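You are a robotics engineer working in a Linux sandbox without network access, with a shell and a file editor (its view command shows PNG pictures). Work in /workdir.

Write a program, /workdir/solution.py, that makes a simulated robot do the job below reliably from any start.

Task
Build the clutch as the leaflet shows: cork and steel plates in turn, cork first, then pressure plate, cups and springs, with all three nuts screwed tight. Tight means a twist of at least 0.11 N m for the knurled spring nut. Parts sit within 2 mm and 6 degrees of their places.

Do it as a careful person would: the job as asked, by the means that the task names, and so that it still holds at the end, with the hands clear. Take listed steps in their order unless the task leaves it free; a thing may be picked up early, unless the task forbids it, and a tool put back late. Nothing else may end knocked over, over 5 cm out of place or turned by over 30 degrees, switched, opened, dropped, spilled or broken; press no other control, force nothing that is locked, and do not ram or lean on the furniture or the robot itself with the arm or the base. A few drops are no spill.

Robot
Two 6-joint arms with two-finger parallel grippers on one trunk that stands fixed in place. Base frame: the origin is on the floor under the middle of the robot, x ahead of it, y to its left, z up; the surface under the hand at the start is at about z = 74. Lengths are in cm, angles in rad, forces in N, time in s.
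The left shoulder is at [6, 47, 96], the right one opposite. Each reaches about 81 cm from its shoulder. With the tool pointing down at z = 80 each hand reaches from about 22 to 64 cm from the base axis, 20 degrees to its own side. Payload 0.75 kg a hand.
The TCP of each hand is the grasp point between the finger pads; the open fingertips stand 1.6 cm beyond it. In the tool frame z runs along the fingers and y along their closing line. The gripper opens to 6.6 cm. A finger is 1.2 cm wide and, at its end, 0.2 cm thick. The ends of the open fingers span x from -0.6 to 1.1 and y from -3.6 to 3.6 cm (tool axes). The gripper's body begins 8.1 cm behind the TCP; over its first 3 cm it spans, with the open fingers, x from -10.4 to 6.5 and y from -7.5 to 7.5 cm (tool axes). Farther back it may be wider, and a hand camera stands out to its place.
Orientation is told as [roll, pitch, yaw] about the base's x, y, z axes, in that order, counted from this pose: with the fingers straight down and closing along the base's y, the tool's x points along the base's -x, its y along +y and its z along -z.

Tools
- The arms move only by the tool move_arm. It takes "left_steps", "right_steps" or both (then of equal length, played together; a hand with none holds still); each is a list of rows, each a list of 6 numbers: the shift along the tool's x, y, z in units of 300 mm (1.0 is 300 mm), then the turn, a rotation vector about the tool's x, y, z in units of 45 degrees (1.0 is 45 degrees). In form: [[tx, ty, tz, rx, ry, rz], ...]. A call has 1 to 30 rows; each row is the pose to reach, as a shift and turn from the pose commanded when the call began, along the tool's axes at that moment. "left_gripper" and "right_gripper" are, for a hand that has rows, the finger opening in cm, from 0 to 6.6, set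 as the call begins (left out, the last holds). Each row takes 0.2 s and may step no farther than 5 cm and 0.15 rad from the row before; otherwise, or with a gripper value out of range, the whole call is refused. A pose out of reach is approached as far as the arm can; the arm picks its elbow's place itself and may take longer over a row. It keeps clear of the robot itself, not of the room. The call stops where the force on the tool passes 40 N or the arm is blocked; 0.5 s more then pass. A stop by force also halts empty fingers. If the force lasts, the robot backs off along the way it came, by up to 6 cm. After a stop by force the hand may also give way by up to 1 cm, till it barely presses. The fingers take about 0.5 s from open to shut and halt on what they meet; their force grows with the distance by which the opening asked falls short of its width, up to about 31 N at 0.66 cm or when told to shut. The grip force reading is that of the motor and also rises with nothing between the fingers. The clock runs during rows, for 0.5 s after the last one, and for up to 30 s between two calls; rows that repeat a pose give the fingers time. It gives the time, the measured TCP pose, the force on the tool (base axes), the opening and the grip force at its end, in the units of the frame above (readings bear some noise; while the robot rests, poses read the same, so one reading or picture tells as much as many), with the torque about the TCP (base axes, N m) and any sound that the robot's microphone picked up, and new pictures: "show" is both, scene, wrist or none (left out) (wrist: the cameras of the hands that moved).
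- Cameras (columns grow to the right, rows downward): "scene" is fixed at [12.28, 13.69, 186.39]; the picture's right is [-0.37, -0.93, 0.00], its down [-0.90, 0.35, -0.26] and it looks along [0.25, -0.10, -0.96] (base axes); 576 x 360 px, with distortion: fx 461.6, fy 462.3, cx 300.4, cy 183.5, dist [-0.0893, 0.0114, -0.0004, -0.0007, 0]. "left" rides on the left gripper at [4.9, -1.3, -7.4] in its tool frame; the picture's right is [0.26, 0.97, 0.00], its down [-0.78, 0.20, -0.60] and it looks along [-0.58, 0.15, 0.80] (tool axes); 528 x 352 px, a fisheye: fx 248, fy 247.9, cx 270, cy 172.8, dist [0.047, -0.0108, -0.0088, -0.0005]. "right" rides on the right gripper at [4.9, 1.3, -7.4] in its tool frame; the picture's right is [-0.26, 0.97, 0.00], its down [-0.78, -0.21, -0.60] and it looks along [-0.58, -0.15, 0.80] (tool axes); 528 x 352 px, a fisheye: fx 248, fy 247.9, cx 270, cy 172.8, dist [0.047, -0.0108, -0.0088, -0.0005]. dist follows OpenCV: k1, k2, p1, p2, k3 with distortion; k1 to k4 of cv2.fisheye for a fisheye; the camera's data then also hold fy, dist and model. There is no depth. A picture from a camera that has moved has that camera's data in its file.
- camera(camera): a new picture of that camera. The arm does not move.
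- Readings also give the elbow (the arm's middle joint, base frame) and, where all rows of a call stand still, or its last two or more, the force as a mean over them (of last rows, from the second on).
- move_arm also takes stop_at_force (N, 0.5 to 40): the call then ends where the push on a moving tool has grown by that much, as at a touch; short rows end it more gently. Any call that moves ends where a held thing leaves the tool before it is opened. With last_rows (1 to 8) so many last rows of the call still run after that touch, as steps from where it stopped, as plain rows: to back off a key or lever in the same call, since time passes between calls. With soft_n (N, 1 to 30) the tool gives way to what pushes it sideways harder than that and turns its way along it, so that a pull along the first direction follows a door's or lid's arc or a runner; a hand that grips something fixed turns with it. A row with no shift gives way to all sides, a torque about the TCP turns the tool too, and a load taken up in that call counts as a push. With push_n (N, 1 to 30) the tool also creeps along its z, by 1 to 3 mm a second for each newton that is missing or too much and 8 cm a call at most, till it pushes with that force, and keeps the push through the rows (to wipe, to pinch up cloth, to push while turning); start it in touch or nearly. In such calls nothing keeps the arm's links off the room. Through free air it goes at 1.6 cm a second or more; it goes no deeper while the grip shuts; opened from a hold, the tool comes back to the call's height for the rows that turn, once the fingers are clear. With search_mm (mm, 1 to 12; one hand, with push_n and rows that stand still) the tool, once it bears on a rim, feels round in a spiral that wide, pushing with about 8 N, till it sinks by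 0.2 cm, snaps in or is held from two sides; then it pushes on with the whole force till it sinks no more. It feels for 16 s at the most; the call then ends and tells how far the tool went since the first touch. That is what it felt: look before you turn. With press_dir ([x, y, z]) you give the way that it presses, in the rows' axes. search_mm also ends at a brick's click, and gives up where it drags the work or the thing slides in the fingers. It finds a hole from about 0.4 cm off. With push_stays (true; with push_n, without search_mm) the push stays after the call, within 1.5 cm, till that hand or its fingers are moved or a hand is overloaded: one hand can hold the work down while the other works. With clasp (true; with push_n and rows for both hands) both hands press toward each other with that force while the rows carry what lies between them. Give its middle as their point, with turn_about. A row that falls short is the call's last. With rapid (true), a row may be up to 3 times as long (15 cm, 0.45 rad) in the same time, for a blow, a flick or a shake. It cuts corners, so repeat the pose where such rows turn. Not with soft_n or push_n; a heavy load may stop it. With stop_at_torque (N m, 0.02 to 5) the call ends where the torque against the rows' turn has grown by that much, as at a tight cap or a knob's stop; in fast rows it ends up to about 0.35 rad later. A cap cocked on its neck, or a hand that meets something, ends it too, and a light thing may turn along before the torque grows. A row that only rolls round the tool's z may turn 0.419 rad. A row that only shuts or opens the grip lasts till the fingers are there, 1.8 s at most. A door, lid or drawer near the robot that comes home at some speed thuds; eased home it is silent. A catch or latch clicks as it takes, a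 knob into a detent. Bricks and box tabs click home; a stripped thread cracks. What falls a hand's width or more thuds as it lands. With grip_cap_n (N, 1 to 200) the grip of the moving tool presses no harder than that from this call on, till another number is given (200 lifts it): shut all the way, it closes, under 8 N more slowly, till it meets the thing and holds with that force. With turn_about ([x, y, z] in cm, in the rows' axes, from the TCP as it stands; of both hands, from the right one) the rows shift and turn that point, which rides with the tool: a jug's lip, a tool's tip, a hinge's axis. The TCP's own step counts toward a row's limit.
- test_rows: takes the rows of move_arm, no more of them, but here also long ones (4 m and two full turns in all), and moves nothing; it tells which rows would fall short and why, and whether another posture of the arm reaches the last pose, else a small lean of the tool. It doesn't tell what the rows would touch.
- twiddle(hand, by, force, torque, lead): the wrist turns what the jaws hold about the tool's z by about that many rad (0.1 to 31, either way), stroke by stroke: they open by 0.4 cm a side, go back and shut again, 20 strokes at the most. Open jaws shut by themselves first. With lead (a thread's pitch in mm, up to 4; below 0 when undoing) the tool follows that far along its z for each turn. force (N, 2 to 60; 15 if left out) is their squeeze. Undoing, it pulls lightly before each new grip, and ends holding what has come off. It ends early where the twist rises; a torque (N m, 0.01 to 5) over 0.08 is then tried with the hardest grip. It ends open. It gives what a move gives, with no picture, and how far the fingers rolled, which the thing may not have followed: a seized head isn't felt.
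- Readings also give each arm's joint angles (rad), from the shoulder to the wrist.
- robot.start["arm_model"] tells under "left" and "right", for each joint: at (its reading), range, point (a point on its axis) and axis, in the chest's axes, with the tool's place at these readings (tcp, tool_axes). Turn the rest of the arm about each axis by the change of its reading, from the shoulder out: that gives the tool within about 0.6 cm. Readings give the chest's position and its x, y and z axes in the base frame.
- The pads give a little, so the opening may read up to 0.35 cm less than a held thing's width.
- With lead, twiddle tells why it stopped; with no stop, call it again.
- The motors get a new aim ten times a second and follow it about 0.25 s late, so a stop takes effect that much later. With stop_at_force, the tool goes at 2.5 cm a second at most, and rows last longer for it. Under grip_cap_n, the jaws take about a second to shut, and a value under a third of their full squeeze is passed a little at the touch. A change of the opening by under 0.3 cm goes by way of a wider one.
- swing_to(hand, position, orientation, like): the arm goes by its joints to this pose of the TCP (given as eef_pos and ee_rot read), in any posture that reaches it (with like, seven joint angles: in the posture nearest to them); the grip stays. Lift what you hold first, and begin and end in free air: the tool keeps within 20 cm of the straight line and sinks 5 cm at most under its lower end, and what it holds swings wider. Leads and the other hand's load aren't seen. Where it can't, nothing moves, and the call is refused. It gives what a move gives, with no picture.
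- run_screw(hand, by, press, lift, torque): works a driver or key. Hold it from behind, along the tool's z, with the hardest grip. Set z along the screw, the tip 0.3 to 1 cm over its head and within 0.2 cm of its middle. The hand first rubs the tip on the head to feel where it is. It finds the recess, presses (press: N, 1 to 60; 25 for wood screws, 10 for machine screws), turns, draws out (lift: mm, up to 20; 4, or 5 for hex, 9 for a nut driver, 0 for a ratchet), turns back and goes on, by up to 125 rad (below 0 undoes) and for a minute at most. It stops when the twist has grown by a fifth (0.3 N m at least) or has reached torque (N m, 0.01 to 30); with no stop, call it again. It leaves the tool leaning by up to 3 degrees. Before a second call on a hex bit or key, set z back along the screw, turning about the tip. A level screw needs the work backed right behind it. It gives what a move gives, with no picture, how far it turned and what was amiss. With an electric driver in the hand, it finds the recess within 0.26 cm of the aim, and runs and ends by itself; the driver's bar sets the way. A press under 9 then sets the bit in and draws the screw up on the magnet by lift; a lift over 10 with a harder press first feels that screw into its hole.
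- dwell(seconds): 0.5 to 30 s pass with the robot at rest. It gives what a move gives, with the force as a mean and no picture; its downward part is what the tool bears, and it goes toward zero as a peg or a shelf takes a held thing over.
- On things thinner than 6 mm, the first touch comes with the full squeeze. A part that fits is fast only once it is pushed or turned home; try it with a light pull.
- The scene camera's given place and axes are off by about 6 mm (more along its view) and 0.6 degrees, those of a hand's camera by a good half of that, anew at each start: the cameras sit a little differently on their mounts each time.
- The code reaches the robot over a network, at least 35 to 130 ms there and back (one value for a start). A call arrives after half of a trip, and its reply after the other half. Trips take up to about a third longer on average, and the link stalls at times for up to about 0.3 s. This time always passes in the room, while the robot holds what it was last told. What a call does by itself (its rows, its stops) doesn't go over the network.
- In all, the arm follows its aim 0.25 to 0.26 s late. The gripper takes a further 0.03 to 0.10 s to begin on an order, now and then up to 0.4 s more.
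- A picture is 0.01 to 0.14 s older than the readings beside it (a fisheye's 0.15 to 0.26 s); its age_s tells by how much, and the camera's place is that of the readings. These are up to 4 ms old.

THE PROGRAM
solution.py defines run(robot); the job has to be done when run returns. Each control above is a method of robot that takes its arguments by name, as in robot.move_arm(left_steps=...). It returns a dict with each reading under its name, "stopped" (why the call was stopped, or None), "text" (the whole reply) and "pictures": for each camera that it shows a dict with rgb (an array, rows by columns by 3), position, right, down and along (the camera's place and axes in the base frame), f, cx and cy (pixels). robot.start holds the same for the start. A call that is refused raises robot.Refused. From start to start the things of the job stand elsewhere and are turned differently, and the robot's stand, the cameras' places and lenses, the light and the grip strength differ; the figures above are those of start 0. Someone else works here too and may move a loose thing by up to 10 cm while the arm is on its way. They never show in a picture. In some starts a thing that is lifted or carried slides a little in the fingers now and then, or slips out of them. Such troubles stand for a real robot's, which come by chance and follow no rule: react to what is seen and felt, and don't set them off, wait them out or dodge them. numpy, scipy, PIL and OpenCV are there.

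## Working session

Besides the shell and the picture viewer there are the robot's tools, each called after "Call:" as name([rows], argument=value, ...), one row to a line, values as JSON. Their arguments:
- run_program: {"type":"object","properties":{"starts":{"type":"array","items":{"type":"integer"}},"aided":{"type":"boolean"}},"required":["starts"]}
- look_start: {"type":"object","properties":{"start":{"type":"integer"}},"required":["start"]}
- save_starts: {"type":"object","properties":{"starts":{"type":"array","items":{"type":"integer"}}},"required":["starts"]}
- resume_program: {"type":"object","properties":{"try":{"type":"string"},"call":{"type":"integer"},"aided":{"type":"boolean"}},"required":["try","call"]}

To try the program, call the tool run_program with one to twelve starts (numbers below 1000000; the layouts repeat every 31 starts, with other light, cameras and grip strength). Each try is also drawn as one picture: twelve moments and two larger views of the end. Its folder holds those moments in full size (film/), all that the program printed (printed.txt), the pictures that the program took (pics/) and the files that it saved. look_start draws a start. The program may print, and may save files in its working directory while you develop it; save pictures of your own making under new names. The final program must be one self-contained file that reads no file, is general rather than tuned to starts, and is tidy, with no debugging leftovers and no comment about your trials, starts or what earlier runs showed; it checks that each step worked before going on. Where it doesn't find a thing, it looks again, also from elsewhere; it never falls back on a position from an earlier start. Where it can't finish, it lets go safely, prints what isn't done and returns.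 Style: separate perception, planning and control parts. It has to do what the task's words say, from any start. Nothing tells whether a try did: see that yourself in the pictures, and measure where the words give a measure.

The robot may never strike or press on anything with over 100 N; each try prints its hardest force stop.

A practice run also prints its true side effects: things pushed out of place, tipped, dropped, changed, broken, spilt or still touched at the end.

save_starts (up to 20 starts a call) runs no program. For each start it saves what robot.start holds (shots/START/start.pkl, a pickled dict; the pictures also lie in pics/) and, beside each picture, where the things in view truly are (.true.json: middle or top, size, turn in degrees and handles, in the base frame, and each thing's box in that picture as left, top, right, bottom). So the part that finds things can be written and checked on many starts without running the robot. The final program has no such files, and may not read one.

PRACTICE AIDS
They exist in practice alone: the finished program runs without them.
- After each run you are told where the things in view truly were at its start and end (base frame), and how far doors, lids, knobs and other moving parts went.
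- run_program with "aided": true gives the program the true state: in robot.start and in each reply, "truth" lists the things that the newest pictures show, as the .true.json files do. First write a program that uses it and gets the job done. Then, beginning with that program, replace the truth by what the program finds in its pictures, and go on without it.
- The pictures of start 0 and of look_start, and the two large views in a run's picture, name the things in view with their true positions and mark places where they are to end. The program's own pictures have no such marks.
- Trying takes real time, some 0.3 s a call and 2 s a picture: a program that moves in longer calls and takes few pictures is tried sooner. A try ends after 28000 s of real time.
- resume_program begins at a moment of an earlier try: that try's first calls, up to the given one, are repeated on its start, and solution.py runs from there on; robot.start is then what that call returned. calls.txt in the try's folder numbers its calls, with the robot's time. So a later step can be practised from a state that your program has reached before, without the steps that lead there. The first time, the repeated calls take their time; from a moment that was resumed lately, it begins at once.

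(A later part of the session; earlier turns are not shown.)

```bash
cd /workdir; cat src/m_survey.py src/n_fit.py src/o_nut.py
```

```text
# --------------------------------------------------------------------------
# Control: looking the table over
# --------------------------------------------------------------------------

class Surveyor:
    """Finds the things on the table."""

    # Targets ahead of the table's middle and toward the hand's own side, distances, and turns of the wrist.
    TRAY_VIEWS = [(0, 29, 36, 0.0), (-12, 38, 30, -0.7), (0, 29, 28, -1.6), (0, 29, 28, 1.6)]
    TABLE_VIEWS = [(12, 42, 28, 0.7), (15, 22, 28, 0.0), (14, 4, 28, -0.5), (0, 10, 28, 0.0),
                   (-13, 2, 28, 0.5), (-15, 20, 28, 0.0)]
    EDGE_VIEWS = [(x, y, 22, spin) for x, spin in ((-17, 0.9), (17, -0.9)) for y in (42, 28, 14, 2)[::-x // 17]]

    def __init__(self, worker):
        self.worker, self.scene = worker, worker.scene

    def views(self, hand, views, offset=(0, 0)):
        """Looks at places on the table one after the other, and yields the shots."""
        side = SIDES[hand]
        for x, y, distance, spin in views:
            target = apply(self.scene.middle(), (x + offset[0], side * (y + offset[1]), 1))
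            if self.worker.look(target, distance, side * spin, hands=[hand]):
                yield self.worker.arm.shot()

    def find_tray(self, hand):
        if self.scene.spot_tray(self.worker.arms[hand].shot()):
            return
        for x, y in itertools.product((42, 52), (0, -14, 14)):
            if self.worker.look((x, 10 + 32 * SIDES[hand] + y, TABLE), 38, hands=[hand]):
                if self.scene.spot_tray(self.worker.arm.shot()):
                    return
        raise Setback("the %s tray was not found" % hand)

    def find_basket(self):
        for offset, hand in itertools.product(((0, 0), (-8, 0), (4, 8)), SIDES):
            for _ in self.views(hand, [(0, 0, 34, 0.0)], offset):
                if self.scene.spot_basket(self.worker.picture(), self.scene.middle()[:3, 3], 18):
                    self.scene.basket_home = self.scene.basket.pose[:3, 3]
                    return
        raise Setback("the basket was not found")

    def find_leaflet(self):
        for x, hand in itertools.product((-12, -18), SIDES):
            tool = self.scene.middle() @ pose(pointing(0, 15 * DEG), (x, 10 * SIDES[hand], 28))
            if np.isfinite(self.worker.space.strain(hand, tool)):
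                self.worker.use(hand)
                self.worker.go(tool, **SEE)
                if self.scene.spot_leaflet(self.worker.picture()):
                    return

    def survey(self):
        """Calibrates both arms while they look the table over, and gives their shots."""
        scene, shots = self.scene, []
        for hand in SIDES:
            self.find_tray(hand)
        scene.leaflet = Thing(Leaflet(), scene.middle() @ flat_pose(15, 0, 0))
        for hand in SIDES:
            for views in (self.TRAY_VIEWS, self.TABLE_VIEWS):
                for shot in self.views(hand, views):
                    scene.calibrate(shot)
                    shots.append(shot)
                if not scene.basket:
                    self.find_basket()
                    self.find_leaflet()
        scene.calibration.solve(3)
        return shots

    def take_stock(self):
        """Finds the furniture of the job, and as many of the parts as lie in plain view."""
        scene, shots = self.scene, self.survey()
        for shape, hand in ((PressurePlate(), "right"), (SteelPlate(), "right"), (CorkPlate(), "left")):
            own = [shot for shot in shots if shot.hand == hand][:len(self.TRAY_VIEWS)]
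            self.check(shape, scene.suspect_plates(own, shape, scene.trays[hand].pose[:3, 3], 14)[:5])
        shapes = [Cup(), Nut(), Spring()]
        for shape, suspects in zip(shapes, scene.suspect_sleeves(shots, shapes, scene.middle()[:3, 3], 54)):
            self.check(shape, suspects)

    def check(self, shape, suspects):
        """Takes a close look at places that seem to show a part, as long as one of its kind is missing."""
        scene, is_plate = self.scene, isinstance(shape, Plate)
        for score, place in suspects:
            if scene.missing(shape) <= 0 or not scene.is_new(shape, place):
                continue
            note('suspect', shape.name, '%.2f' % score, tell(place))
            if not (is_plate and score > 0.55):
                picture = self.worker.look(place[:3, 3], shape.close_look, slant=0 if is_plate else 0.45)
                place = scene.identify(picture, shape, place) if picture else None
            if place is not None and scene.is_new(shape, place):
                scene.parts.append(Thing(shape, place))

    def check_shots(self, shots, shape, centre, reach, most):
        """Follows up what some shots seem to show of a kind of part; tells whether one more was found."""
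        scene, before = self.scene, self.scene.missing(shape)
        if shots:
            self.check(shape, (scene.suspect_plates(shots, shape, centre, reach) if isinstance(shape, Plate)
                               else scene.suspect_sleeves(shots, [shape], centre, reach)[0])[:most])
        return scene.missing(shape) < before

    def follow_lead(self, lead):
        """Looks for a part round the place where it was last seen."""
        shots, centre = [], np.array([*lead.pose[:2, 3], TABLE + Tray.top])
        for spin, distance in ((0, 26), (1.4, 26), (-1.4, 32)):
            if self.worker.look(centre, distance, spin, 0.25):
                shots.append(self.worker.arm.shot())
                if self.check_shots(shots, lead.shape, centre, distance - 11, 1 + len(shots)):
                    return True
        return False

    def follow_leads(self):
        while self.scene.leads:
            self.follow_lead(self.scene.leads.pop())

    def search(self, shape):
        """Looks the whole table over for a kind of part, from new places each time."""
        for offset, views in (((0, 0), self.EDGE_VIEWS), ((2, -3), self.TRAY_VIEWS + self.TABLE_VIEWS),
                              ((-3, 5), self.EDGE_VIEWS + self.TRAY_VIEWS)):
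            for hand in SIDES:
                centre = apply(self.scene.middle(), (0, 24 * SIDES[hand], 0))
                if self.check_shots(list(self.views(hand, views, offset)), shape, centre, 32, 5):
                    return True
        return False


# --------------------------------------------------------------------------
# Control: putting a part into the basket
# --------------------------------------------------------------------------

class Fitter:
    """Brings the held part to its seat, by what the hand's camera sees of the part and the basket."""

    SPIRAL = np.r_[0, np.linspace(0.2, 0.55, 20), 0.4, 0.3, 0.15, 0, 0]
    OVER_STUDS, OVER_WALL = Basket.stud_top + 0.7, Basket.wall_top + 0.55

    def __init__(self, worker):
        self.worker, self.scene, self.planner = worker, worker.scene, worker.planner

    def over_seat(self, place, bottom):
        """The tool's pose with the held part's underside at this height over its place in the basket."""
        load = self.worker.load
        return self.scene.basket.pose @ raised(place, bottom - place[2, 3] - load.shape.bottom) @ inverse(load.held)

    def check_aim(self, settled):
        load = self.worker.load
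        seen = self.scene.refit_basket(self.worker.check_load(), [load.part], settled)
        note('  in basket', tell(inverse(self.scene.basket.pose) @ load.part.pose))
        return seen

    def line_up(self, place, bottom, settled):
        """Takes the held part to a height, and centres it there."""
        arm, load = self.worker.arm, self.worker.load
        arm.edge(self.over_seat(place, bottom), load.foot(), rest=1, show="wrist")
        if not self.check_aim(settled) and not settled:
            self.scene.basket_lost = True
            raise Setback("the basket is not where it was")
        arm.settle(self.over_seat(place, bottom), load.foot(), 0.1, 3)
        note('lined', arm.miss(self.over_seat(place, bottom), load.foot()))

    def bring(self, seat):
        """Brings the held part to just over the studs, and gives the pose in which it is to go down."""
        worker = self.worker
        place = self.planner.in_basket(worker.arm.hand, worker.load.true_hold(), seat)[1]
        if place is None:
            raise Setback("the %s does not fit in as it is held" % seat.shape.name)
        self.planner.attempt = self.over_seat(place, 12.0)
        worker.go(self.over_seat(place, 12.0), **SEE)
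        self.check_aim(False)
        worker.arm.glide(self.over_seat(place, 10.2), 1.0)
        self.line_up(place, self.OVER_STUDS, False)
        return place

    def back_off(self, place, above):
        """Lifts a held part that did not go in, and aims it anew."""
        self.worker.arm.glide(self.over_seat(place, above + 1.0), 0.7, **SEE)
        self.worker.check_load(firm=False)
        self.line_up(place, above, above < self.OVER_STUDS)

    def feel_in(self, tool):
        """Presses the held part lightly on what it has met, and moves it in a spiral about its place."""
        arm, foot = self.worker.arm, self.worker.load.foot()
        arm.stir(tool, foot, np.full_like(self.SPIRAL, -arm.miss(tool, foot)[2] - 0.6), self.SPIRAL)
        note('felt in', arm.miss(tool, foot))

    def work_down(self, place, above, bottom):
        """Lowers the held part past an edge, on which it may catch."""
        arm, load = self.worker.arm, self.worker.load
        for count in range(4):
            if count:
                self.back_off(place, above)
            tool = self.over_seat(place, bottom)
            if not arm.descend(tool, load.foot()):
                self.feel_in(tool)
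                if not arm.descend(tool, load.foot()):
                    continue
            note('lowered', arm.miss(tool, load.foot()))
            return
        raise Setback("the %s does not go down" % load.shape.name)

    def insert(self, seat):
        worker, shape = self.worker, seat.shape
        place = self.bring(seat)
        if isinstance(shape, Sleeve):
            self.work_down(place, self.OVER_STUDS, self.OVER_WALL + 0.1)
        self.line_up(place, self.OVER_WALL, True)
        bottom = place[2, 3] + shape.bottom + self.planner.release_height(seat._replace(pose=place), worker.load.held)
        self.work_down(place, self.OVER_WALL, bottom)
        if isinstance(shape, SteelPlate):
            self.hook(self.over_seat(place, bottom))
        worker.let_go()
        worker.rise()

    def hook(self, tool):
        """Dips the far side of a held steel plate and draws it against the hub, which frees the teeth on the near side."""
        arm, load = self.worker.arm, self.worker.load
        pinch = apply(tool, load.hold.pinch)
        outward = unit((pinch - apply(tool, load.foot())) * (1, 1, 0))
        dip = turn(4 * DEG * np.cross(outward, UP))
        tool = pose(dip, pinch - dip @ pinch) @ tool
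        arm.glide(shifted(tool, -0.1 * outward), 1.0)
        arm.edge(shifted(tool, 0.3 * outward), load.hold.pinch, rest=1)
        note('hooked', arm.miss(tool, load.hold.pinch), outward)

    def hang_of(self, seat, picture):
        """How far the highest side of a part stands over its seat, and the part's pose; None if it is not seen."""
        scene = self.scene
        scene.refit_basket(picture, [Thing(seat.shape, scene.basket.pose @ seat.pose)])
        fit = scene.seat_fit(picture, seat)
        hang = fit.pose[2, 3] - seat.pose[2, 3] + 0.75 * seat.shape.size * np.sin(lean_of(fit.pose))
        note('LAID', seat.shape.name, 'hang %.2f' % hang, tell(fit.pose), 'want', tell(seat.pose), '%.2f %d' % (fit.support, fit.count), true_near(seat.shape, scene.basket.pose @ fit.pose), true_near(Basket, scene.basket.pose))
        return (hang, fit.pose) if merit(fit) > seat.shape.seated_merit else (None, None)

    def ease_in(self, seat, place, depth):
        """Sets the shut fingers on the highest side of a part that hangs, and stirs it while they sink to a depth."""
        worker, frame = self.worker, self.scene.basket.pose
        bearing = np.arctan2(-place[1, 2], -place[0, 2])
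        point = place[:3, 3] + seat.shape.touch_radius * (heading(bearing) + np.tan(lean_of(place)) * UP)
        point[2] += 0 if isinstance(seat.shape, Plate) else seat.shape.top
        hand, tool = self.planner.touch(point)
        worker.use(hand)
        worker.go(raised(tool, Planner.HOVER), gap=0, **SEE)
        self.scene.refit_basket(worker.picture(), [Thing(seat.shape, frame @ place)])
        arm, tool = worker.arm, self.scene.basket.pose @ inverse(frame) @ tool
        arm.glide(raised(tool, 1.6), 1.0)
        arm.descend(raised(tool, 0.4), TIP)
        arm.stir(tool, TIP, np.linspace(0.3, -depth, 50), np.full(50, 0.45))
        note('eased', arm.miss(tool, TIP))
        worker.rise()

    def check_seat(self, seat):
        """Makes sure that a part which was let go sits in its seat, and helps it in if it hangs."""
        worker, frame = self.worker, self.scene.basket.pose
        picture, depth = worker.picture(), 0.45
        for spin in (0, 1.3, -1.3) * 2:
            hang, place = self.hang_of(seat, picture) if picture else (None, None)
            if hang is not None and hang < seat.shape.most_hang:
                return
            picture = worker.look(apply(frame, seat.pose[:3, 3]), seat.shape.close_look, spin, 0.35)
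            hang, place = self.hang_of(seat, picture) if picture else (None, None)
            if hang is not None and hang < seat.shape.most_hang:
                return
            if hang is not None:
                self.ease_in(seat, place, depth)
                depth = min(depth + 0.15, 0.8)
            picture = worker.picture() if hang is not None else None
        raise Impasse("the %s does not sit in its place" % seat.shape.name)


# --------------------------------------------------------------------------
# Control: screwing a nut on
# --------------------------------------------------------------------------

class NutRunner:
    """Starts a nut on its stud, runs it down by long rolls of the wrist and pulls it tight."""

    OPEN, LIFT = 2.6, 1.3
    TIGHT, PULL, AFTER_PULL = 0.112, 0.9, 0.4
    FREE_TURNS, TIGHT_TURNS, MOST_TURNS = 5.9, 6.5, 10

    def __init__(self, fitter):
        self.fitter, self.worker, self.scene, self.planner = fitter, fitter.worker, fitter.scene, fitter.planner

    def catch(self, place):
        """Stirs the held nut onto its stud and turns it; the thread has caught if the nut cannot be lifted then."""
        arm, foot = self.worker.arm, self.worker.load.foot()
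        tool = self.fitter.over_seat(place, Basket.stud_top - 0.3)
        arm.descend(tool, foot)
        note('nut down', arm.miss(tool, foot))
        self.fitter.feel_in(tool)
        arm.swivel(Planner.FIRST_TURN, foot, 0.5)
        arm.heed_block()
        tool = arm.tool()
        note('nut turned', arm.miss(self.fitter.over_seat(place, Basket.stud_top), foot), arm.torque)
        arm.glide(raised(tool, self.LIFT), 0.4, rest=1)
        note('nut lifted', arm.miss(tool, foot))
        if arm.miss(tool, foot)[2] > 0.5 * self.LIFT:
            return False
        arm.heed_block()
        arm.glide(tool)
        return True

    def start(self, seat):
        """Gets the held nut onto the thread of its stud."""
        fitter, worker = self.fitter, self.worker
        place = fitter.bring(seat)
        for count in range(5):
            if count:
                fitter.back_off(place, fitter.OVER_STUDS)
            if self.catch(place):
                worker.let_go()
                return worker.rise(3.0)
        raise Setback("the nut's thread did not catch")

    def take_hold(self, seat, sweep, angle):
        """Shuts the fingers on the nut, with the wrist rolled by an angle from the middle of its stroke."""
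        worker, arm = self.worker, self.worker.arm

        def goal():
            return rolled(self.planner.nut_grip(arm.hand, seat, sweep), NUT_PINCH, angle)

        if np.linalg.norm(arm.miss(goal(), NUT_PINCH)[:3]) > 1.2:
            worker.go(raised(goal(), 3.0), gap=self.OPEN, **SEE)
        else:
            arm.grip(self.OPEN)
            arm.roll(arm.joints_for(goal())[5] - arm.joints[5], NUT_PINCH, show="wrist")
        note('  back', arm.miss(goal(), NUT_PINCH), true_near(Nut, self.scene.basket.pose @ seat.pose), true_near(Basket, self.scene.basket.pose))
        if not self.scene.refit_basket(worker.picture()) and arm.miss(goal(), NUT_PINCH)[2] < -1.2:
            self.scene.basket_lost = True
            raise Setback("the basket is not where it was")
        tool = goal()
        if arm.miss(tool, NUT_PINCH)[2] < -2:
            arm.glide(raised(tool, 1.8), 1.0)
            arm.settle(tool, NUT_PINCH, 0.15, 2)
        elif arm.tool()[:3, 2] @ tool[:3, 2] < np.cos(2.5 * DEG):
            arm.glide(tool, 1.0)
        for _ in range(2):
            if abs(arm.miss(tool, NUT_PINCH)[2]) > 0.25:
                arm.edge(tool, NUT_PINCH, 0.5)
        arm.settle(tool, NUT_PINCH, 0.12, 2)
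        arm.grip(0)
        note('  hold', arm.miss(tool, NUT_PINCH), 'gap', arm.gap, 'lean %.0f' % (180 - lean_of(tool) / DEG))
        if not 1.1 < arm.gap < 1.95:
            raise Setback("the fingers missed the nut on its stud")

    def spin(self, seat, most):
        """One long stroke of the wrist alone; gives its angle."""
        arm = self.worker.arm
        half = min(self.planner.nut_stroke(arm.hand, seat), most / 2)
        self.take_hold(seat, 0.0, -half)
        before = arm.joints[5]
        with suppress(Slip):
            arm.roll(2 * half, NUT_PINCH)
        note('spin %.2f of %.2f' % (arm.joints[5] - before, 2 * half), arm.reply['stopped'], arm.torque, arm.gap)
        return arm.joints[5] - before

    def pull(self, seat):
        """One short stroke truly about the stud, on till the pads slip; tells whether the twist was enough."""
        arm = self.worker.arm
        self.take_hold(seat, -(self.PULL + self.AFTER_PULL) / 2, 0.0)
        before = yaw_of(arm.tool() @ pose(DOWNWARD))
        tight = False
        with suppress(Slip):
            arm.swivel(self.PULL, NUT_PINCH, stop_at_torque=self.TIGHT)
            tight = bool(arm.reply["stopped"]) or arm.torque[2] > self.TIGHT
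            note('pull %.2f' % wrap(before - yaw_of(arm.tool() @ pose(DOWNWARD))), bool(arm.reply['stopped']), arm.torque, arm.gap)
            arm.swivel(self.AFTER_PULL, NUT_PINCH)
            tight = tight or arm.torque[2] > self.TIGHT
            note('after', arm.torque, arm.gap)
        return tight

    def tighten(self, seat, progress):
        """Turns a started nut till it was felt to be tight three times; `progress` counts the turns by stud."""
        worker, stud, tight = self.worker, seat.stud, 0
        worker.use(self.planner.nut_hand(seat))
        try:
            while progress[stud] < self.FREE_TURNS - 0.1:
                progress[stud] += self.spin(seat, 2 * np.pi * (self.FREE_TURNS - progress[stud])) / (2 * np.pi)
                note('turns %.2f' % progress[stud])
            while progress[stud] < (self.TIGHT_TURNS if tight >= 3 else self.MOST_TURNS):
                tight = tight + 1 if self.pull(seat) else max(tight - 0.5, 0)
                progress[stud] += (self.PULL + self.AFTER_PULL) / (2 * np.pi)
                note('turns %.2f' % progress[stud], tight)
        finally:
            worker.arm.grip(self.OPEN)
            worker.rise()
        note('NUT DONE', true_near(Nut, self.scene.basket.pose @ seat.pose), true_near(Basket, self.scene.basket.pose))
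        if tight < 3:
            raise Impasse("a nut was not felt to be tight")
```

```bash
cd /workdir; cat src/b_shapes.py
```

```text
# --------------------------------------------------------------------------
# Perception: the shapes of things, as the edges that an eye sees of them
#
# edges(eye) gives points, tangents and whether each is in sight, all in the
# thing's own frame.
# --------------------------------------------------------------------------

def arc(radius, height, count, start=0.0, end=2 * np.pi, centre=(0, 0)):
    angle = start + (np.arange(count) + 0.5) / count * (end - start)
    cos, sin, zero = np.cos(angle), np.sin(angle), np.zeros(count)
    return (np.c_[centre[0] + radius * cos, centre[1] + radius * sin, zero + height],
            np.c_[-sin, cos, zero])


def line(start, end, count):
    start, end = np.array(start, float), np.array(end, float)
    share = (np.arange(count)[:, None] + 0.5) / count
    return start + share * (end - start), np.tile(unit(end - start), (count, 1))


def joined(pieces):
    return tuple(np.concatenate(column) for column in zip(*pieces))


def repeated(pieces, count):
    """Edges copied evenly round the z axis."""
    points, tangents = joined(pieces)
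    turns = [rot_z(2 * np.pi * k / count).T for k in range(count)]
    return joined([(points @ r, tangents @ r) for r in turns])


def rectangle(low, high, height, count):
    corners = [(low[0], low[1]), (high[0], low[1]), (high[0], high[1]), (low[0], high[1])]
    return joined([line((*corners[k - 1], height), (*corners[k], height), count) for k in range(4)])


def flanks(eye, radius, low, high, count, centre=(0, 0)):
    """The two outline edges of an upright cylinder."""
    offset = eye[:2] - np.asarray(centre)
    spread = np.arccos(min(radius / (np.hypot(*offset) + 1e-9), 1.0))
    bearing = np.arctan2(offset[1], offset[0])
    feet = [centre + radius * heading(bearing + side * spread)[:2] for side in (-1, 1)]
    return joined([line((*foot, low), (*foot, high), count) for foot in feet])


def sight_at(points, eye, height):
    """Where the lines of sight from points to the eye pass a height."""
    share = (height - points[:, 2]) / (eye[2] - points[:, 2])
    return points + share[:, None] * (eye - points)


def everything(edges):
    return (*edges, np.ones(len(edges[0]), bool))


def screened(screens, place, points, eye):
    """Whether any of some things hides each point of a shape that stands at a place."""
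    hidden = np.zeros(len(points), bool)
    for screen in screens:
        local = inverse(screen.pose) @ place
        hidden |= screen.shape.hides(apply(local, points), apply(local, eye))
    return hidden


class Thing:
    """Something in the room: its shape and where it was last seen."""

    def __init__(self, shape, place):
        self.shape, self.pose = shape, place


class Screened:
    """A shape near a place, less the edges that other things hide from one camera."""

    def __init__(self, shape, place, screens, camera):
        eye = apply(inverse(place), camera[:3, 3])
        self.shape, self.open = shape, ~screened(screens, place, shape.edges(eye)[0], eye)

    def edges(self, eye):
        points, tangents, seen = self.shape.edges(eye)
        return points, tangents, seen & self.open


class Fingertips:
    """The outlines of the two fingertips, in the tool's frame."""

    far, near, end, thick = -0.15, 0.8, 1.6, 0.27
    far_slope, near_slope, toe_in, back_slope = 0.36, 0.207, 0.1, 0.415

    def __init__(self, gap):
        self.gap = gap

    def corners(self, side, rise):
        """Far and near corners of the pad, then of the back, at a height over the tip."""
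        pad = self.gap / 2 + self.toe_in * rise
        back = self.gap / 2 + min(self.thick + self.back_slope * rise, 2.5)
        return np.array([(x, side * y, self.end - rise) for y in (pad, back) for x in (
            self.far - self.far_slope * rise, self.near + self.near_slope * rise)])

    def edges(self, eye):
        pieces = []
        for side in (-1, 1):
            tip, upper = self.corners(side, 0), self.corners(side, 2.5)
            pieces += [line(tip[0], tip[1], 10), line(tip[0], upper[0], 14), line(tip[3], upper[3], 14)]
        return everything(joined(pieces))

    def hulls(self):
        """Convex pieces that enclose the fingers."""
        for side in (-1, 1):
            yield np.r_[self.corners(side, 0), self.corners(side, 5.4)]
            yield np.r_[self.corners(side, 4), self.corners(side, 8.5)]
            yield np.array([(x, side * (self.gap / 2 + y), z) for y in (0.4, 2.45) for x, z in (
                (1.8, -3.8), (2.65, -4.6), (2.95, -5.2), (2.9, -5.9), (2.2, -7.5), (0, -7.5))])


class Tray:
    """A white board with four pairs of rails; its frame lies on the table amid the rails."""

    name, size = "tray", 24.0
    half_depth, inner, outer, top, peg_top = 13.55, 19.65, 13.45, 1.4, 2.3
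    rail_top, rail_half_length, rail_half_width, rail_spacing = 2.3, 5.5, 0.3, 2.2
    slot_x, slot_y = 6.8, 6.9

    def __init__(self, side):
        self.side = side

    def bounds(self):
        ends = sorted((self.side * self.outer, -self.side * self.inner))
        return np.array([-self.half_depth, ends[0]]), np.array([self.half_depth, ends[1]])

    def slots(self):
        return np.array([(x * self.slot_x, y * self.slot_y) for x in (-1, 1) for y in (-1, 1)])

    def rails(self):
        return np.array([slot + (0, side * self.rail_spacing) for slot in self.slots() for side in (-1, 1)])

    def pegs(self):
        return np.array([(x, -16.8 * self.side) for x in np.linspace(-10.4, 10.4, 4 + self.side)])

    def rests(self):
        """Where a plate can lie clear of the board: on two rails, or on a rail and a corner peg."""
        return np.r_[self.slots(), [(x, -12.55 * self.side) for x in (-9.75, 9.75)]]

    def distance(self, points):
        low, high = self.bounds()
        rail = np.array([self.rail_half_length, self.rail_half_width, self.rail_top])
        rails = box_distance(points[:, None] - np.c_[self.rails(), np.zeros(8)], -rail, rail)
        pegs = cylinder_distance(points[:, None] - np.c_[self.pegs(), np.zeros(4 + self.side)], 0.25, 0, self.peg_top)
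        return np.c_[box_distance(points, (*low, 0), (*high, self.top)), rails, pegs].min(axis=1)

    def outline(self):
        rails = [line((x - 3, y, 0), (x + 3, y, 0), 8) for x, y in self.rails()]
        return joined([rectangle(*self.bounds(), 0, 50)] + rails)

    def edges(self, eye):
        pieces = [rectangle(*self.bounds(), self.top, 50)]
        for x, y in self.rails():
            for side in (-1, 1):
                edge = y + side * self.rail_half_width
                pieces.append(line((x - 2.4, edge, self.rail_top), (x + 2.4, edge, self.rail_top), 5))
        return everything(joined(pieces))


class Leaflet:
    """A board that leans back on a stand; its frame lies amid its lower edge, with x to the back."""

    name, size = "leaflet", 38.0
    half_width, length, lean, foot = 21.0, 29.7, 30 * DEG, 0.7

    def board(self):
        return pose(rot_y(self.lean), (0, 0, self.foot))

    def corners(self):
        return apply(self.board(), [(0, side * self.half_width, rise) for side, rise in (
            (-1, 0), (1, 0), (1, self.length), (-1, self.length))])

    def hulls(self):
        return [np.r_[self.corners(), self.corners() * (1, 1, 0)]]

    def edges(self, eye):
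        corners = self.corners()
        return everything(joined([line(corners[k - 1], corners[k], 40) for k in range(4)]))

    def distance(self, points):
        return box_distance(apply(inverse(self.board()), points),
                            (0, -self.half_width, -10), (25, self.half_width, self.length))


class Part:
    """What the loose parts share: they are round and reach from `bottom` to `top` along their z."""

    def hides(self, points, eye):
        """Whether the part lies between each point and the eye."""
        hidden = np.zeros(len(points), bool)
        for height in np.linspace(self.bottom, self.top, 2 + int((self.top - self.bottom) / 0.5)):
            between = (height - points[:, 2]) * np.sign(eye[2] - height) > 0.08
            hidden |= between & (self.distance(sight_at(points, eye, height)) < 0.08)
        return hidden

    def hulls(self):
        return [self.extent()]

    def extent(self):
        """Points round the part's widest."""
        return np.concatenate([arc(self.size - 0.3, height, 12)[0] for height in (self.bottom, self.top)])


class Plate(Part):
    """What the plates share; a plate's frame lies on its top."""

    size, top, reversible, drop, close_look = 5.7, 0.0, False, 0.1, 20
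    seated_merit, most_hang, touch_radius = 0.25, 0.35, 4.3

    @property
    def bottom(self):
        return -self.thick

    def outline(self):
        return joined([arc(self.inner, 0, 60), arc(self.outer, 0, 80)])

    def distance(self, points):
        return np.maximum(cylinder_distance(points, self.outer, -self.thick, 0),
                          self.inner - np.hypot(points[:, 0], points[:, 1]))


class CorkPlate(Plate):
    """A ring with six outer tabs and eighteen cork pads."""

    name, symmetry = "cork plate", 6
    inner, outer, thick = 3.75, 5.08, 0.3
    tab_end, tab_half_width = 5.56, 0.585
    pad_inner, pad_outer, pad_half_angle = 3.76, 5.04, 8 * DEG

    def edges(self, eye):
        half, inside, outside = self.pad_half_angle, self.pad_inner, self.pad_outer
        pad = [arc(outside, 0, 4, -half, half), arc(inside, 0, 3, -half, half)]
        pad += [line((inside + 0.1) * heading(a), (outside - 0.1) * heading(a), 3) for a in (-half, half)]
        width, level = self.tab_half_width, -0.08
        tab = [arc(self.tab_end, level, 5, -0.08, 0.08)]
        tab += [line((outside + 0.1, y, level), (self.tab_end - 0.1, y, level), 2) for y in (-width, width)]
        return everything(joined([repeated(pad, 18), repeated(tab, 6)]))


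class SteelPlate(Plate):
    """A ring with six inner teeth."""

    name, symmetry = "steel plate", 6
    inner, outer, thick = 3.61, 4.955, 0.2
    tooth_end, tooth_half_width = 3.31, 0.4

    def edges(self, eye):
        width = self.tooth_half_width
        sector = [arc(self.inner, 0, 14, 0.16, np.pi / 3 - 0.16), arc(self.tooth_end, 0, 5, -0.09, 0.09),
                  arc(self.outer, 0, 22, 0, np.pi / 3)]
        sector += [line((self.tooth_end + 0.05, y, 0), (self.inner - 0.08, y, 0), 3) for y in (-width, width)]
        return everything(repeated(sector, 6))


class PressurePlate(Plate):
    """A red disc with three holes and a knob."""

    name, symmetry = "pressure plate", 3
    inner, outer, thick = 1.0, 5.1, 0.38
    hole, hole_circle, knob, top = 0.84, 2.11, 0.6, 1.2

    def holes(self):
        return np.array([self.hole_circle * heading(k * 2 * np.pi / 3) for k in range(3)])

    def outline(self):
        return arc(self.outer, 0, 90)

    def distance(self, points):
        off_holes = np.linalg.norm(points[:, None, :2] - self.holes()[:, :2], axis=2).min(axis=1)
        return np.minimum(np.maximum(cylinder_distance(points, self.outer, -self.thick, 0), self.hole - off_holes),
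                          cylinder_distance(points, self.knob, 0, self.top))

    def edges(self, eye):
        holes = repeated([arc(self.hole, 0, 24, centre=(self.hole_circle, 0))], 3)
        points, tangents = joined([arc(self.outer, 0, 90), holes])
        rim = np.arange(len(points)) < 90
        outward = np.c_[tangents[:, 1], -tangents[:, 0]] * np.where(rim, 1, -1)[:, None]
        side_shows = np.sum(outward * (eye - points)[:, :2], axis=1) > 0
        points[side_shows, 2] = -self.thick
        seen = np.ones(len(points), bool)
        for height in (0.4, 0.8, self.top):
            seen &= np.hypot(*sight_at(points, eye, height)[:, :2].T) > self.knob + 0.1
        return points, tangents, seen


class Basket:
    """The slotted basket with hub and studs on its blue base; its frame lies on the table."""

    name, symmetry, size = "clutch basket", 1, 12.0
    base_x, base_y, base_top = 7.6, 6.8, 1.5
    gear, floor = 6.4, 4.2
    wall_inner, wall_outer, wall_top, wall_shoulder = 5.21, 5.6, 6.73, 6.6
    slot_half_width, slot_mouth = 0.66, 0.95
    hub_inner, hub_outer, hub_top, hub_ribs = 3.03, 3.3, 5.95, 3.62
    stud, stud_circle, stud_top, first_stud = 0.25, 2.11, 8.6, np.pi / 2

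    def __init__(self):
        self.mounted = []

    @property
    def level(self):
        """The height of the plates put in so far."""
        return max([self.floor] + [part.pose[2, 3] for part in self.mounted if isinstance(part.shape, Plate)])

    def studs(self):
        return np.array([self.stud_circle * heading(self.first_stud + k * 2 * np.pi / 3)[:2] for k in range(3)])

    def outline(self):
        return joined([arc(self.wall_outer, 0, 60), arc(self.wall_inner, 0, 40)])

    def hulls(self):
        base = itertools.product((-self.base_x, self.base_x), (-self.base_y, self.base_y), (0, self.base_top))
        return [np.array(list(base)), np.concatenate([arc(radius, height, 12)[0] for radius, height in (
            (self.gear + 0.2, 2), (self.wall_outer + 0.2, self.wall_top), (self.stud_circle + 0.5, self.stud_top))])]

    def off_slot(self, points):
        """How far points lie from the middle of the nearest slot."""
        angle = wrap(np.arctan2(points[..., 1], points[..., 0]), np.pi / 3)
        return np.abs(np.hypot(points[..., 0], points[..., 1]) * np.sin(angle))

    def distance(self, points):
        """A rough distance, for a hand that passes by."""
        return np.minimum.reduce([
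            box_distance(points, (-self.base_x, -self.base_y, 0), (self.base_x, self.base_y, self.base_top)),
            cylinder_distance(points, self.gear + 0.2, 0, self.floor),
            cylinder_distance(points, self.wall_outer, 0, self.wall_top),
            cylinder_distance(points, self.stud_circle + 0.8, 0, self.stud_top + 0.5)])

    def close_distance(self, points, but=None):
        """The distance for fingers that reach in; `but` leaves out one stud with what is on it."""
        radius = np.hypot(points[:, 0], points[:, 1])
        wall = np.maximum.reduce([cylinder_distance(points, self.wall_outer, 0, self.wall_top),
                                  self.wall_inner - radius, self.slot_half_width + 0.1 - self.off_slot(points)])
        hub = np.maximum(cylinder_distance(points, self.hub_outer, 0, self.hub_top), self.hub_inner - radius)
        others = [centre for k, centre in enumerate(self.studs()) if k != but]
        studs = [cylinder_distance(points - (*centre, 0), self.stud, 0, self.stud_top) for centre in others]
        parts = [part.shape.distance(apply(inverse(part.pose), points)) for part in self.mounted
                 if but is None or np.hypot(*(part.pose[:2, 3] - self.studs()[but])) > 1]
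        return np.minimum.reduce([wall, hub, cylinder_distance(points, self.gear, 0, self.floor)] + studs + parts)

    def stud_edges(self, eye, lowest):
        pieces = []
        for centre in self.studs():
            pieces += [flanks(eye, self.stud, lowest, self.stud_top - 0.2, 8, centre),
                       arc(self.stud, self.stud_top, 8, centre=centre)]
        return joined(pieces)

    def wall_edges(self):
        mouth, half = self.slot_mouth / self.wall_outer + 0.02, self.slot_half_width
        sector = [arc(self.wall_outer, self.wall_top, 20, mouth, np.pi / 3 - mouth),
                  arc(self.wall_inner, self.wall_shoulder, 8, mouth, np.pi / 3 - mouth)]
        for radius, y in itertools.product((self.wall_inner, self.wall_outer), (-half, half)):
            x = np.sqrt(radius ** 2 - y ** 2)
            sector.append(line((x, y, self.floor + 0.1), (x, y, self.wall_shoulder - 0.1), 6))
        return repeated(sector, 6)

    def solid(self, points):
        radius, height = np.hypot(points[..., 0], points[..., 1]), points[..., 2]
        top = np.interp(radius, (self.wall_inner, self.wall_outer), (self.wall_shoulder, self.wall_top))
        wall = ((radius > self.wall_inner + 0.02) & (radius < self.wall_outer - 0.02)
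                & (height < top - 0.02) & (self.off_slot(points) > self.slot_half_width + 0.02))
        hub = (radius > self.hub_inner + 0.02) & (radius < self.hub_outer - 0.02) & (height < self.hub_top - 0.02)
        pack = (radius < self.wall_inner) & (height < self.level - 0.1)
        return wall | hub | pack | ((radius < self.gear) & (height < self.floor - 0.1))

    def hides(self, points, eye):
        sight = (eye - points) / np.maximum(eye[2] - points[:, 2:], 1.0)
        rises = np.linspace(0.2, 2.45, 22) ** 2
        hidden = self.solid(points[:, None] + rises[None, :, None] * sight[:, None]).any(axis=1)
        return hidden | screened(self.mounted[7:], np.eye(4), points, eye)

    def edges(self, eye):
        points, tangents = joined([
            rectangle((-self.base_x, -self.base_y), (self.base_x, self.base_y), self.base_top, 24),
            self.wall_edges(), self.stud_edges(eye, 6.0),
            arc(self.hub_inner, self.hub_top, 60), arc(self.hub_outer, self.hub_top, 60)])
        return points, tangents, ~self.hides(points, eye)


class Sleeve(Part):
    """What cups, springs and nuts share: a round body with a bore; its frame lies at its middle.

    profile() gives the barrels (radius, low, high) that make the body and the circles (radius, height)
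    that show on its outside; `tint` is the range of its redness and yellowness.
    """

    size, symmetry, close_look = 1.5, 0, 14
    seated_merit, most_hang, touch_radius = 0.1, 0.7, 0.9

    @property
    def top(self):
        return self.length / 2

    @property
    def bottom(self):
        return -self.length / 2

    def rests(self):
        """The poses in which the part can stand or lie on a level at height zero."""
        ends = [pose(rot_x(flip), self.top * UP) for flip in ((0,) if self.reversible else (0, np.pi))]
        lying = rot_y(np.pi / 2 - (self.rim - self.radius) / (self.length - 0.2))
        return ends + [pose(rot_z(yaw) @ lying, (self.rim + self.radius) / 2 * UP)
                       for yaw in np.arange(0, 180 if self.reversible else 360, 15) * DEG]

    def edges(self, eye):
        barrels, circles = self.profile()
        bearing = np.arctan2(eye[1], eye[0])
        points, tangents = joined([arc(radius, height, 28, bearing, bearing + 2 * np.pi) for radius, height in circles] + [
            flanks(eye, radius, low + 0.1, high - 0.1, int(6 * (high - low))) for radius, low, high in barrels
            if high - low > 0.4])
        probes = points[:, None] + np.arange(0.35, 1.8, 0.15)[:, None] ** 2 * unit(eye - points)[:, None]
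        seen = np.min([cylinder_distance(probes, *barrel) for barrel in barrels], axis=(0, 2)) > -0.015
        upper = eye[2] > 0
        end, bore = (self.top, self.bore) if upper else (self.bottom, self.lower_bore)
        mouth = arc(bore, end, 24)
        hole = arc(self.lower_bore if upper else self.bore, -end + self.floor, 16)
        return joined([(points, tangents, seen), (*mouth, np.full(24, abs(eye[2]) > 0.25 * np.linalg.norm(eye))),
                       (*hole, np.hypot(*sight_at(hole[0], eye, end)[:, :2].T) < bore - 0.1)])

    def distance(self, points):
        return cylinder_distance(points, self.rim, self.bottom, self.top)


class Cup(Sleeve):
    """A grey cup with a flange at its top and a hole in its floor."""

    name, reversible = "spring cup", False
    radius, rim, length, bore, lower_bore, bevel, flange, floor = 0.8, 1.045, 2.0, 0.735, 0.335, 0.08, 0.15, 0.12
    grip, drop = 0.1, 0.8
    tint = (-0.15, -0.12), (0.06, 0.1)

    def profile(self):
        return ([(self.radius, self.bottom + self.bevel, self.top), (self.rim, self.top - self.flange, self.top)],
                [(self.rim, self.top - 0.01), (self.radius - self.bevel, self.bottom)])


class Spring(Sleeve):
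    """A green coil."""

    name, reversible = "spring", True
    radius, rim, length, bore, lower_bore, bevel, floor = 0.62, 0.62, 3.0, 0.475, 0.475, 0.12, 0.0
    grip, drop = 0.45, 1.3
    tint = (-2.0, 0.05), (-0.25, 0.7)

    def profile(self):
        high = self.top - self.bevel
        return [(self.radius, -high, high)], [(self.radius, high), (self.radius, -high)]


class Nut(Sleeve):
    """A brass nut: a knurled barrel over a plain collar."""

    name, reversible = "nut", False
    radius, rim, length, bore, lower_bore, bevel, floor = 0.73, 0.73, 1.6, 0.34, 0.34, 0.085, 0.0
    collar, shoulder = 0.665, -0.255
    grip, drop = 0.45, 0.0
    tint = (0.1, 0.52), (0.55, 2.0)

    def profile(self):
        face = self.radius - self.bevel
        return ([(self.radius, self.shoulder, self.top - self.bevel), (self.collar, self.bottom, self.top)],
                [(face, self.top), (self.radius, self.shoulder), (self.collar, self.bottom)])
```

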